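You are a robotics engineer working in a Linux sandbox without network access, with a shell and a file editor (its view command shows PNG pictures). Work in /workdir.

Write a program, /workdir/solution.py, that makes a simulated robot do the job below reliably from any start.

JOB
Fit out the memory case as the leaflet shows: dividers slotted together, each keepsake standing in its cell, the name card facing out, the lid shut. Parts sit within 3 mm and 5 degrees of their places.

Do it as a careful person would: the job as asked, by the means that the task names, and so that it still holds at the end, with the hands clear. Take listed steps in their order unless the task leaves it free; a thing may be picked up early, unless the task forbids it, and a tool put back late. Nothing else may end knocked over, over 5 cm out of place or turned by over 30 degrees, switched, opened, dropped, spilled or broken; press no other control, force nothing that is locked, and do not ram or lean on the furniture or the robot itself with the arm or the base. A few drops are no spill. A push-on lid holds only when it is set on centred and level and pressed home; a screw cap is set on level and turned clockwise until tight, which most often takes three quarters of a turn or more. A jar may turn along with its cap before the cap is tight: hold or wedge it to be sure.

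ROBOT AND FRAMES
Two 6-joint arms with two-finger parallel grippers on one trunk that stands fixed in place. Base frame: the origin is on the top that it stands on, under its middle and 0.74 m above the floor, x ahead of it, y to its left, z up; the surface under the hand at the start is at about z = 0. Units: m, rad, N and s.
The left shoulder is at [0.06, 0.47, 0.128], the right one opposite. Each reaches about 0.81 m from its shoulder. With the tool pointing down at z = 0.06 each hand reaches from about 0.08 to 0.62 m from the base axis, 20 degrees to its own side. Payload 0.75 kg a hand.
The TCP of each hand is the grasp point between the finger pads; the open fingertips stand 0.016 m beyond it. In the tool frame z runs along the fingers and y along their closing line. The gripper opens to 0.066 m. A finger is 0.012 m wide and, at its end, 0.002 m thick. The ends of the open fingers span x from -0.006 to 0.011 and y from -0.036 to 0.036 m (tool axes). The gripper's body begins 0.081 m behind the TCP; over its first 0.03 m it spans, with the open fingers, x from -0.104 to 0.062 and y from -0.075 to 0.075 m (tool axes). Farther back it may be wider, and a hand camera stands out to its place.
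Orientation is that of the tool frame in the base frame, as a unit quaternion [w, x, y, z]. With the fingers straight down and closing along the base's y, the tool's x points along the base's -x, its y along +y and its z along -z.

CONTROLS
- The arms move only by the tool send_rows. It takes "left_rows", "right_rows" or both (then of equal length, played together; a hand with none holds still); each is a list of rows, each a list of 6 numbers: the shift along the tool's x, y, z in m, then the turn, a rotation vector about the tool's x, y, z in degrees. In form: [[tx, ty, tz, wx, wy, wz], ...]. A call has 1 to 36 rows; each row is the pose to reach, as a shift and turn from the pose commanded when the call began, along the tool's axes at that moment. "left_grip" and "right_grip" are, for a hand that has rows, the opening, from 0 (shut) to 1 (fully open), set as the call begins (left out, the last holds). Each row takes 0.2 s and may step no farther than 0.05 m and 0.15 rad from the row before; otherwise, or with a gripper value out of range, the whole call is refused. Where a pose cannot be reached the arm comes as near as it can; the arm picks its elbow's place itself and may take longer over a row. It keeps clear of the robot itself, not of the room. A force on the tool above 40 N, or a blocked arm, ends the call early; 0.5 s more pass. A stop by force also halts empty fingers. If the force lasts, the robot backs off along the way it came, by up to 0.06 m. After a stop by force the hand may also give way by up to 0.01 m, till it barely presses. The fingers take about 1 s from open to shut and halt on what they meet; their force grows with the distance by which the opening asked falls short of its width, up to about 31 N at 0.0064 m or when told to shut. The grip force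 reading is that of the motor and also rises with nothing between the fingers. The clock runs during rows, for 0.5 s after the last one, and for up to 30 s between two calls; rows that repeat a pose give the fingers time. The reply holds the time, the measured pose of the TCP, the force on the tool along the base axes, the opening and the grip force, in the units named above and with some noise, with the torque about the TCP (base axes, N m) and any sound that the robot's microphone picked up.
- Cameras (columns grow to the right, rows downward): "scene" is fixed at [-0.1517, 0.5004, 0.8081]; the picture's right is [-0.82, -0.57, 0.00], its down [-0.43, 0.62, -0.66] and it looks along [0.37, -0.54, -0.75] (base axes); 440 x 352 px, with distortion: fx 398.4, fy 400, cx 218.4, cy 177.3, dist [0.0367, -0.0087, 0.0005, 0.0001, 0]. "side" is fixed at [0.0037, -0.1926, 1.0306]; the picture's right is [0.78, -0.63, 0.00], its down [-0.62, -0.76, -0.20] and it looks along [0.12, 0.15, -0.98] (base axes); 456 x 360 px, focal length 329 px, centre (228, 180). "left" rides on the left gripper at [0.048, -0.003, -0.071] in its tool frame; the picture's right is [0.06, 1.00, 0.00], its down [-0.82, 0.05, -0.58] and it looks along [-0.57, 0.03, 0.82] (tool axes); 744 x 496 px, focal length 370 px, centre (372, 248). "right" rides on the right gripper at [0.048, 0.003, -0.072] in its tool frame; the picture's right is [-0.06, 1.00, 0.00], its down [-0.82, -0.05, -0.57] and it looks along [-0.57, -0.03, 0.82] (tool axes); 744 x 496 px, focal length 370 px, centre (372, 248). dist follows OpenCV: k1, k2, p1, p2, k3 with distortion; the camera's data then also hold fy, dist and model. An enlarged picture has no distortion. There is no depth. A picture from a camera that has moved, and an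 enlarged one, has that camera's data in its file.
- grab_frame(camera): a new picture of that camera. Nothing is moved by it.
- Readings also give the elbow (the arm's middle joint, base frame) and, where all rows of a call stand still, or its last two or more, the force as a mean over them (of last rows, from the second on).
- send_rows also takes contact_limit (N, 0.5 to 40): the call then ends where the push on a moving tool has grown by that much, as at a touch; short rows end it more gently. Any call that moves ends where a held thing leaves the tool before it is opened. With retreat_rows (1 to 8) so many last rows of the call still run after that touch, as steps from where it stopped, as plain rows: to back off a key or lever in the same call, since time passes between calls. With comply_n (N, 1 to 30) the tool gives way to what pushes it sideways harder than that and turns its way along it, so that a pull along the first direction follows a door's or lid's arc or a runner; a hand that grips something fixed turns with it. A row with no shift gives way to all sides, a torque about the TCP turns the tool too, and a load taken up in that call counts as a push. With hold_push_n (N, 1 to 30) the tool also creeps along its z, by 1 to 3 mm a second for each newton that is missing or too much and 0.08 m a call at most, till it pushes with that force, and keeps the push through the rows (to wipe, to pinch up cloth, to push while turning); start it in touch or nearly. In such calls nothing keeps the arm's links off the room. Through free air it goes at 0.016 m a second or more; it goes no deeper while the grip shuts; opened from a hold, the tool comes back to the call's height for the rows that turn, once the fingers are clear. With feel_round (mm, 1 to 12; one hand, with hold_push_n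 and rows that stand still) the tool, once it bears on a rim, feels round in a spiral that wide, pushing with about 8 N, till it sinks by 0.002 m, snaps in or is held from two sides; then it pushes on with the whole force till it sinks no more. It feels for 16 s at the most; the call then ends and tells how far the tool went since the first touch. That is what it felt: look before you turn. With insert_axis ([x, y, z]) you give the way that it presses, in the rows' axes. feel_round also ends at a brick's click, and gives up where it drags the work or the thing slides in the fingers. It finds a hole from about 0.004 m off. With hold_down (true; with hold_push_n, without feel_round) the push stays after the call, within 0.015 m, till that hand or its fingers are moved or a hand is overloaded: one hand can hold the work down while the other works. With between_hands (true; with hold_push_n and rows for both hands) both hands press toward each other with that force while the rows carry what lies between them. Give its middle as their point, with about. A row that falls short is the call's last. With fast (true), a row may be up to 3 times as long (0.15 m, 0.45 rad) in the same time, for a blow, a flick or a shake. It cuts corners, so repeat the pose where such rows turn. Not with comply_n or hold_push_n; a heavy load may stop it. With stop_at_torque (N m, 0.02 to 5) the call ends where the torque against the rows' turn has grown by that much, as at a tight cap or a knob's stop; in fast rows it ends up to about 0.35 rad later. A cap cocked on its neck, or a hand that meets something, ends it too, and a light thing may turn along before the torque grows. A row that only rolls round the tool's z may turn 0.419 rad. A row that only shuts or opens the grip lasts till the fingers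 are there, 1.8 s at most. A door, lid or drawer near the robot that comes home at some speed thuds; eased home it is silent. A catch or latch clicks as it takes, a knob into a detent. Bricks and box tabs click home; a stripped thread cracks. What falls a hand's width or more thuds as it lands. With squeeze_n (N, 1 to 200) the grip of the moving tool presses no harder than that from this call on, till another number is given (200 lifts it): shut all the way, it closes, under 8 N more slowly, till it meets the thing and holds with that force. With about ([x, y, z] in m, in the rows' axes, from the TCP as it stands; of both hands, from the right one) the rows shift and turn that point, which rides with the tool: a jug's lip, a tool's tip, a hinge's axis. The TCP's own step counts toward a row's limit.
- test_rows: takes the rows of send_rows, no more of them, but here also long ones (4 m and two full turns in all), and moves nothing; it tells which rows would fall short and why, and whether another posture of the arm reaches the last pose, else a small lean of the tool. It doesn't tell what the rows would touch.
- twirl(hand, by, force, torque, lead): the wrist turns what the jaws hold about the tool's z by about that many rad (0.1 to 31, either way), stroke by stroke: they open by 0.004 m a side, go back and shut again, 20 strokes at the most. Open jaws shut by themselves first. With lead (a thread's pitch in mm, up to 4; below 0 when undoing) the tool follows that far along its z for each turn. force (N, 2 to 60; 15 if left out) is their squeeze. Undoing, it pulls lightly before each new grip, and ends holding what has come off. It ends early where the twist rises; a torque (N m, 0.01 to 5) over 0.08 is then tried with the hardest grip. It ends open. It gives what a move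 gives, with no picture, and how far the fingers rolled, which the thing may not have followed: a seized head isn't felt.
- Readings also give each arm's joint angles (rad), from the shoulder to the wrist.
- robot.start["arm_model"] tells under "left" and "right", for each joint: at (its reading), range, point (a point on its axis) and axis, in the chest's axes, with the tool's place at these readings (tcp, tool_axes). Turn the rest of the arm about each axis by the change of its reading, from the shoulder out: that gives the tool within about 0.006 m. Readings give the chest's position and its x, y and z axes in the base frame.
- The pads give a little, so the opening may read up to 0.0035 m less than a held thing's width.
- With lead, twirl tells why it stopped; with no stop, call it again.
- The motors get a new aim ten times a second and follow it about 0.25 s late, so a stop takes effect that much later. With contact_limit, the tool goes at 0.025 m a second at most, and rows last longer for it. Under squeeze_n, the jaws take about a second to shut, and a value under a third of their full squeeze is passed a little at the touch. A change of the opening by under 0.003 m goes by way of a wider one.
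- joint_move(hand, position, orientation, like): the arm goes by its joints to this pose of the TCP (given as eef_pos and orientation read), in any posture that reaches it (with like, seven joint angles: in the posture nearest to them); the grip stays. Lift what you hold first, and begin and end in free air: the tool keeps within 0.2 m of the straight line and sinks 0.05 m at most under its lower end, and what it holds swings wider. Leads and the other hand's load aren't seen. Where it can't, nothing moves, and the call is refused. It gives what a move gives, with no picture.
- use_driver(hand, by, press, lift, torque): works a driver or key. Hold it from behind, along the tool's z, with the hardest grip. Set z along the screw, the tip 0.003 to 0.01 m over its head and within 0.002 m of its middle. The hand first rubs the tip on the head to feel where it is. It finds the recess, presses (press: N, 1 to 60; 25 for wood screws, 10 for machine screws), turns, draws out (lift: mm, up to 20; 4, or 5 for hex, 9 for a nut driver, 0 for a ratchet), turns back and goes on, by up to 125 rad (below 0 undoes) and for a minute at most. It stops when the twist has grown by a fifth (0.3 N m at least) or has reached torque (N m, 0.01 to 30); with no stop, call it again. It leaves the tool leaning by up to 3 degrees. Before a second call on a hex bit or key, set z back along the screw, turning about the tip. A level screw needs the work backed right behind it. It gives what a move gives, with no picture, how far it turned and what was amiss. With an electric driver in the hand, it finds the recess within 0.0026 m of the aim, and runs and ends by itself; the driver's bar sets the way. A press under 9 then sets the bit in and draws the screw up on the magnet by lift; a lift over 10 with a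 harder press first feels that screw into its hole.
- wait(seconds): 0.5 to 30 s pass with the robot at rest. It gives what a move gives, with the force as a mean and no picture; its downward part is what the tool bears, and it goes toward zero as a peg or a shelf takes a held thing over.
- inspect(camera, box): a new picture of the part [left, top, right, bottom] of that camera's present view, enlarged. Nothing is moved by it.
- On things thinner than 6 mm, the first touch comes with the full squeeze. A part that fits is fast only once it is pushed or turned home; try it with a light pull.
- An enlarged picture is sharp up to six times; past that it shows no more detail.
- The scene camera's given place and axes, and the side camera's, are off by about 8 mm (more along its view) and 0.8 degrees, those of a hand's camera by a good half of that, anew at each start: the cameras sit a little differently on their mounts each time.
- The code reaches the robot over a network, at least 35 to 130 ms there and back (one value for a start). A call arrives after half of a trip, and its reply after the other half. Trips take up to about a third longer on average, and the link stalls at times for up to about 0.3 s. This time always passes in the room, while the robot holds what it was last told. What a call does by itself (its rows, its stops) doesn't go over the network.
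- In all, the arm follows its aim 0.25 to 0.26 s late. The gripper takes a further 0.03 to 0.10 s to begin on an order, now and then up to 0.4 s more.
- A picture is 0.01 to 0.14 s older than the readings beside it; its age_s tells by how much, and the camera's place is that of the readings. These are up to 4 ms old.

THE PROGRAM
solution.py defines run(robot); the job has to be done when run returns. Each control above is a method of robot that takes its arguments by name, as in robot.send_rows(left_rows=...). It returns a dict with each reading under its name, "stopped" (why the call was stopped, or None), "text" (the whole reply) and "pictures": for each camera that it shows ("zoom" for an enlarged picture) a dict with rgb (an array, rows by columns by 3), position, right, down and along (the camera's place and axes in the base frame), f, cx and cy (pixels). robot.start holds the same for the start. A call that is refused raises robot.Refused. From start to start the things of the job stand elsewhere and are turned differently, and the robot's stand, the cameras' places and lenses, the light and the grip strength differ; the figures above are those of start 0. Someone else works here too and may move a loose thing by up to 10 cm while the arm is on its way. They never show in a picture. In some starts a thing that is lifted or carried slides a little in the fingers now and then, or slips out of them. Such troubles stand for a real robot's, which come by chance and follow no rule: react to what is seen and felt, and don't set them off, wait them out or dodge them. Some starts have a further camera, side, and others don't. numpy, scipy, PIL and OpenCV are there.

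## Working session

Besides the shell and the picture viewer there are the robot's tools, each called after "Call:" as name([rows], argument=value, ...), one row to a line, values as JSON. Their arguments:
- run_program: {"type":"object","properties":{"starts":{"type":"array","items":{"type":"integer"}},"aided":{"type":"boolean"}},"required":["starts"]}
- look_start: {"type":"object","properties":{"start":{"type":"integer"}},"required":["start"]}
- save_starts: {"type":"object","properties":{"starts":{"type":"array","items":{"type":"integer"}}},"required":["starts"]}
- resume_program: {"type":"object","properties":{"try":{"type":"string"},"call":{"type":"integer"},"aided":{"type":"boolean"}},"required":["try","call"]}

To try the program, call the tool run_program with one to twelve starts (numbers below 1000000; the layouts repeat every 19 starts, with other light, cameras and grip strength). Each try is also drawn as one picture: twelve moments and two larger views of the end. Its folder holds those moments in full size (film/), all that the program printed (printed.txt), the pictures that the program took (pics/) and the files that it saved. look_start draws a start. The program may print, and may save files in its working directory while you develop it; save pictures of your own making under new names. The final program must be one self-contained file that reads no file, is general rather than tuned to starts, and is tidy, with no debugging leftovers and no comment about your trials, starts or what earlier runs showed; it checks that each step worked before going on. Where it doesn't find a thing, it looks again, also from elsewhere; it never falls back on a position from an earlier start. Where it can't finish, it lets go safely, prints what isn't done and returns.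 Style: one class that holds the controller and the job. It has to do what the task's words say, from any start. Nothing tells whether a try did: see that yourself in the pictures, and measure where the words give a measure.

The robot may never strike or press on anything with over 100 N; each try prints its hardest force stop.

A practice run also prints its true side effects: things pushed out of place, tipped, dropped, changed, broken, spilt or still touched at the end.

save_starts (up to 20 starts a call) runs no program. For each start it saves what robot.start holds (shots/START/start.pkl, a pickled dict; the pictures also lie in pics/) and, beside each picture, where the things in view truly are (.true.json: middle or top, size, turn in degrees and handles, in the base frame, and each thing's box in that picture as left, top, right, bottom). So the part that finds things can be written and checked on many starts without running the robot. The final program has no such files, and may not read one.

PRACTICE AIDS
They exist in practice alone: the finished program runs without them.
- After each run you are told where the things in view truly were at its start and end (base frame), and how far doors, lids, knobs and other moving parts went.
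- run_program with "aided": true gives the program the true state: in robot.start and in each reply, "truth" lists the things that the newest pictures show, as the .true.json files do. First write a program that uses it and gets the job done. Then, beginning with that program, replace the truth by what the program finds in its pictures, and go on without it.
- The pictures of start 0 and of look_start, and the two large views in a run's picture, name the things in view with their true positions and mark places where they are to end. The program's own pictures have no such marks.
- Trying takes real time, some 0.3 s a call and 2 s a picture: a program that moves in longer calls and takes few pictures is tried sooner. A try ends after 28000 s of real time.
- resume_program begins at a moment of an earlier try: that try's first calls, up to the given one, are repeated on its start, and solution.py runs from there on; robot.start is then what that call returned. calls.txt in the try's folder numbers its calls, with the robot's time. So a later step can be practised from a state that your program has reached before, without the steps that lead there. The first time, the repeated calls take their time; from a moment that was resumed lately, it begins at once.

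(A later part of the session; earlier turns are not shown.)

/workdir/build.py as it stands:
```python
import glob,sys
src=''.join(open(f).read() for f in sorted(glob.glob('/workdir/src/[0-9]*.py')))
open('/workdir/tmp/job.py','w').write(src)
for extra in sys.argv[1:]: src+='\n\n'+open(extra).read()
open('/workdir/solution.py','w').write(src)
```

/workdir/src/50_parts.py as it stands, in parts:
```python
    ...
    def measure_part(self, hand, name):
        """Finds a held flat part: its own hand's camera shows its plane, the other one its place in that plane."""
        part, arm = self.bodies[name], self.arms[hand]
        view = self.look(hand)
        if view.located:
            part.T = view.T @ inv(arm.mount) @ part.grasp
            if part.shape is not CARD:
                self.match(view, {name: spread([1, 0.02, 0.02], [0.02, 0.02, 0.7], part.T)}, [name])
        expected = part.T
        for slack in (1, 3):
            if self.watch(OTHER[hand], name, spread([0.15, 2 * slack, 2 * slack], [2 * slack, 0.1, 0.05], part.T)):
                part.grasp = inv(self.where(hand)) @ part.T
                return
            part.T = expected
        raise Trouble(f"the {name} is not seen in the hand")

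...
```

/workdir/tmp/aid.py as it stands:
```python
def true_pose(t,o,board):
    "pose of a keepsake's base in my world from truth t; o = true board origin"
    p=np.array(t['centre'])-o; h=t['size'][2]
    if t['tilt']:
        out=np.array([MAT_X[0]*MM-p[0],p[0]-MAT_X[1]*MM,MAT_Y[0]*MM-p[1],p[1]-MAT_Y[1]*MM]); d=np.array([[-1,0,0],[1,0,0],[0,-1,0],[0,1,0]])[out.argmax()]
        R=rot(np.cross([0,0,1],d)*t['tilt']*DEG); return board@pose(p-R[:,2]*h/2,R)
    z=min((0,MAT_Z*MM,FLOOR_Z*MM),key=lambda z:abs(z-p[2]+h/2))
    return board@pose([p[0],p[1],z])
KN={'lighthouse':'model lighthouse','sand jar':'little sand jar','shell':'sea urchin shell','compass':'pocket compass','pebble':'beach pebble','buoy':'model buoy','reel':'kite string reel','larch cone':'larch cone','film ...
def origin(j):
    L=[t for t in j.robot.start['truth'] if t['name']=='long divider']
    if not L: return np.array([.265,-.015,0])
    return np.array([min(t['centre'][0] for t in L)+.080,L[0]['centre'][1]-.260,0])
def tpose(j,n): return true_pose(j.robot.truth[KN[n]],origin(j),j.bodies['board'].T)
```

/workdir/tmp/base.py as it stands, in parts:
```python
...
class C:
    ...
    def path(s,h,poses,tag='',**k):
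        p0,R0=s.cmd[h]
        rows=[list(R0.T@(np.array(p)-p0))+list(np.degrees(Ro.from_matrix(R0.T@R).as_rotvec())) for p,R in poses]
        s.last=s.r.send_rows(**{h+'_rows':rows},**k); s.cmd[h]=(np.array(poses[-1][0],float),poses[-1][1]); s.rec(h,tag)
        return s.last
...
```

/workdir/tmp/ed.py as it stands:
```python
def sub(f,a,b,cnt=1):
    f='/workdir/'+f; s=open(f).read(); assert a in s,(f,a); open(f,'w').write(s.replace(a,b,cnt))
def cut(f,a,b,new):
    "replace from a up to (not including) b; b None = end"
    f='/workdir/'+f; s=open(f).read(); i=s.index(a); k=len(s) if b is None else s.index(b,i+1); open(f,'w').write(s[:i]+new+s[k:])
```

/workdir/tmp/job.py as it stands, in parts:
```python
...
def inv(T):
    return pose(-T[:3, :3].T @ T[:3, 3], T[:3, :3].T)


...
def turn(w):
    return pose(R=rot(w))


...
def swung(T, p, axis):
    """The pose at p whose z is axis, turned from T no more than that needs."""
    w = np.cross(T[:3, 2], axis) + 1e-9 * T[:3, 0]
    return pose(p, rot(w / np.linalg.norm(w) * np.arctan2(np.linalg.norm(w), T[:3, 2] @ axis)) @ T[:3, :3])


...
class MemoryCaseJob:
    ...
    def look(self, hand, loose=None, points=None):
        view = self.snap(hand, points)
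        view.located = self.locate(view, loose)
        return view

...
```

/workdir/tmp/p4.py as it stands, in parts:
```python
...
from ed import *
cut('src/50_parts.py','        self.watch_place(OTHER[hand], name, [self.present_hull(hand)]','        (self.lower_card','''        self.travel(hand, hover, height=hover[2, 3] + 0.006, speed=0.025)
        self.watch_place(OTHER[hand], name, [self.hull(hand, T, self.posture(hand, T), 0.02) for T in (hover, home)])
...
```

```bash
cd /workdir && python3 - <<'E'
import sys; sys.path.insert(0,'tmp')
from ed import *
sub('src/50_parts.py','''        view = self.look(hand)
        if view.located:
            part.T = view.T @ inv(arm.mount) @ part.grasp
''','''        view, face = self.look(hand), turn([0, np.pi / 2, 0])
        if view.located:  # the part lies squarely between the fingers
            square = swung(part.grasp @ face, part.grasp[:3, 3] * [1, 0, 1], np.sign(part.grasp[:3, 0]) * [0, 1, 0])
            part.T = view.T @ inv(arm.mount) @ square @ inv(face)
''')
E
python3 build.py tmp/dev.py tmp/aid.py tmp/e7.py; python3 - <<'E'
print([(s,s%19) for s in (45,48,54,55,42,43,47,52)])
E
```

```text
[(45, 7), (48, 10), (54, 16), (55, 17), (42, 4), (43, 5), (47, 9), (52, 14)]
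```

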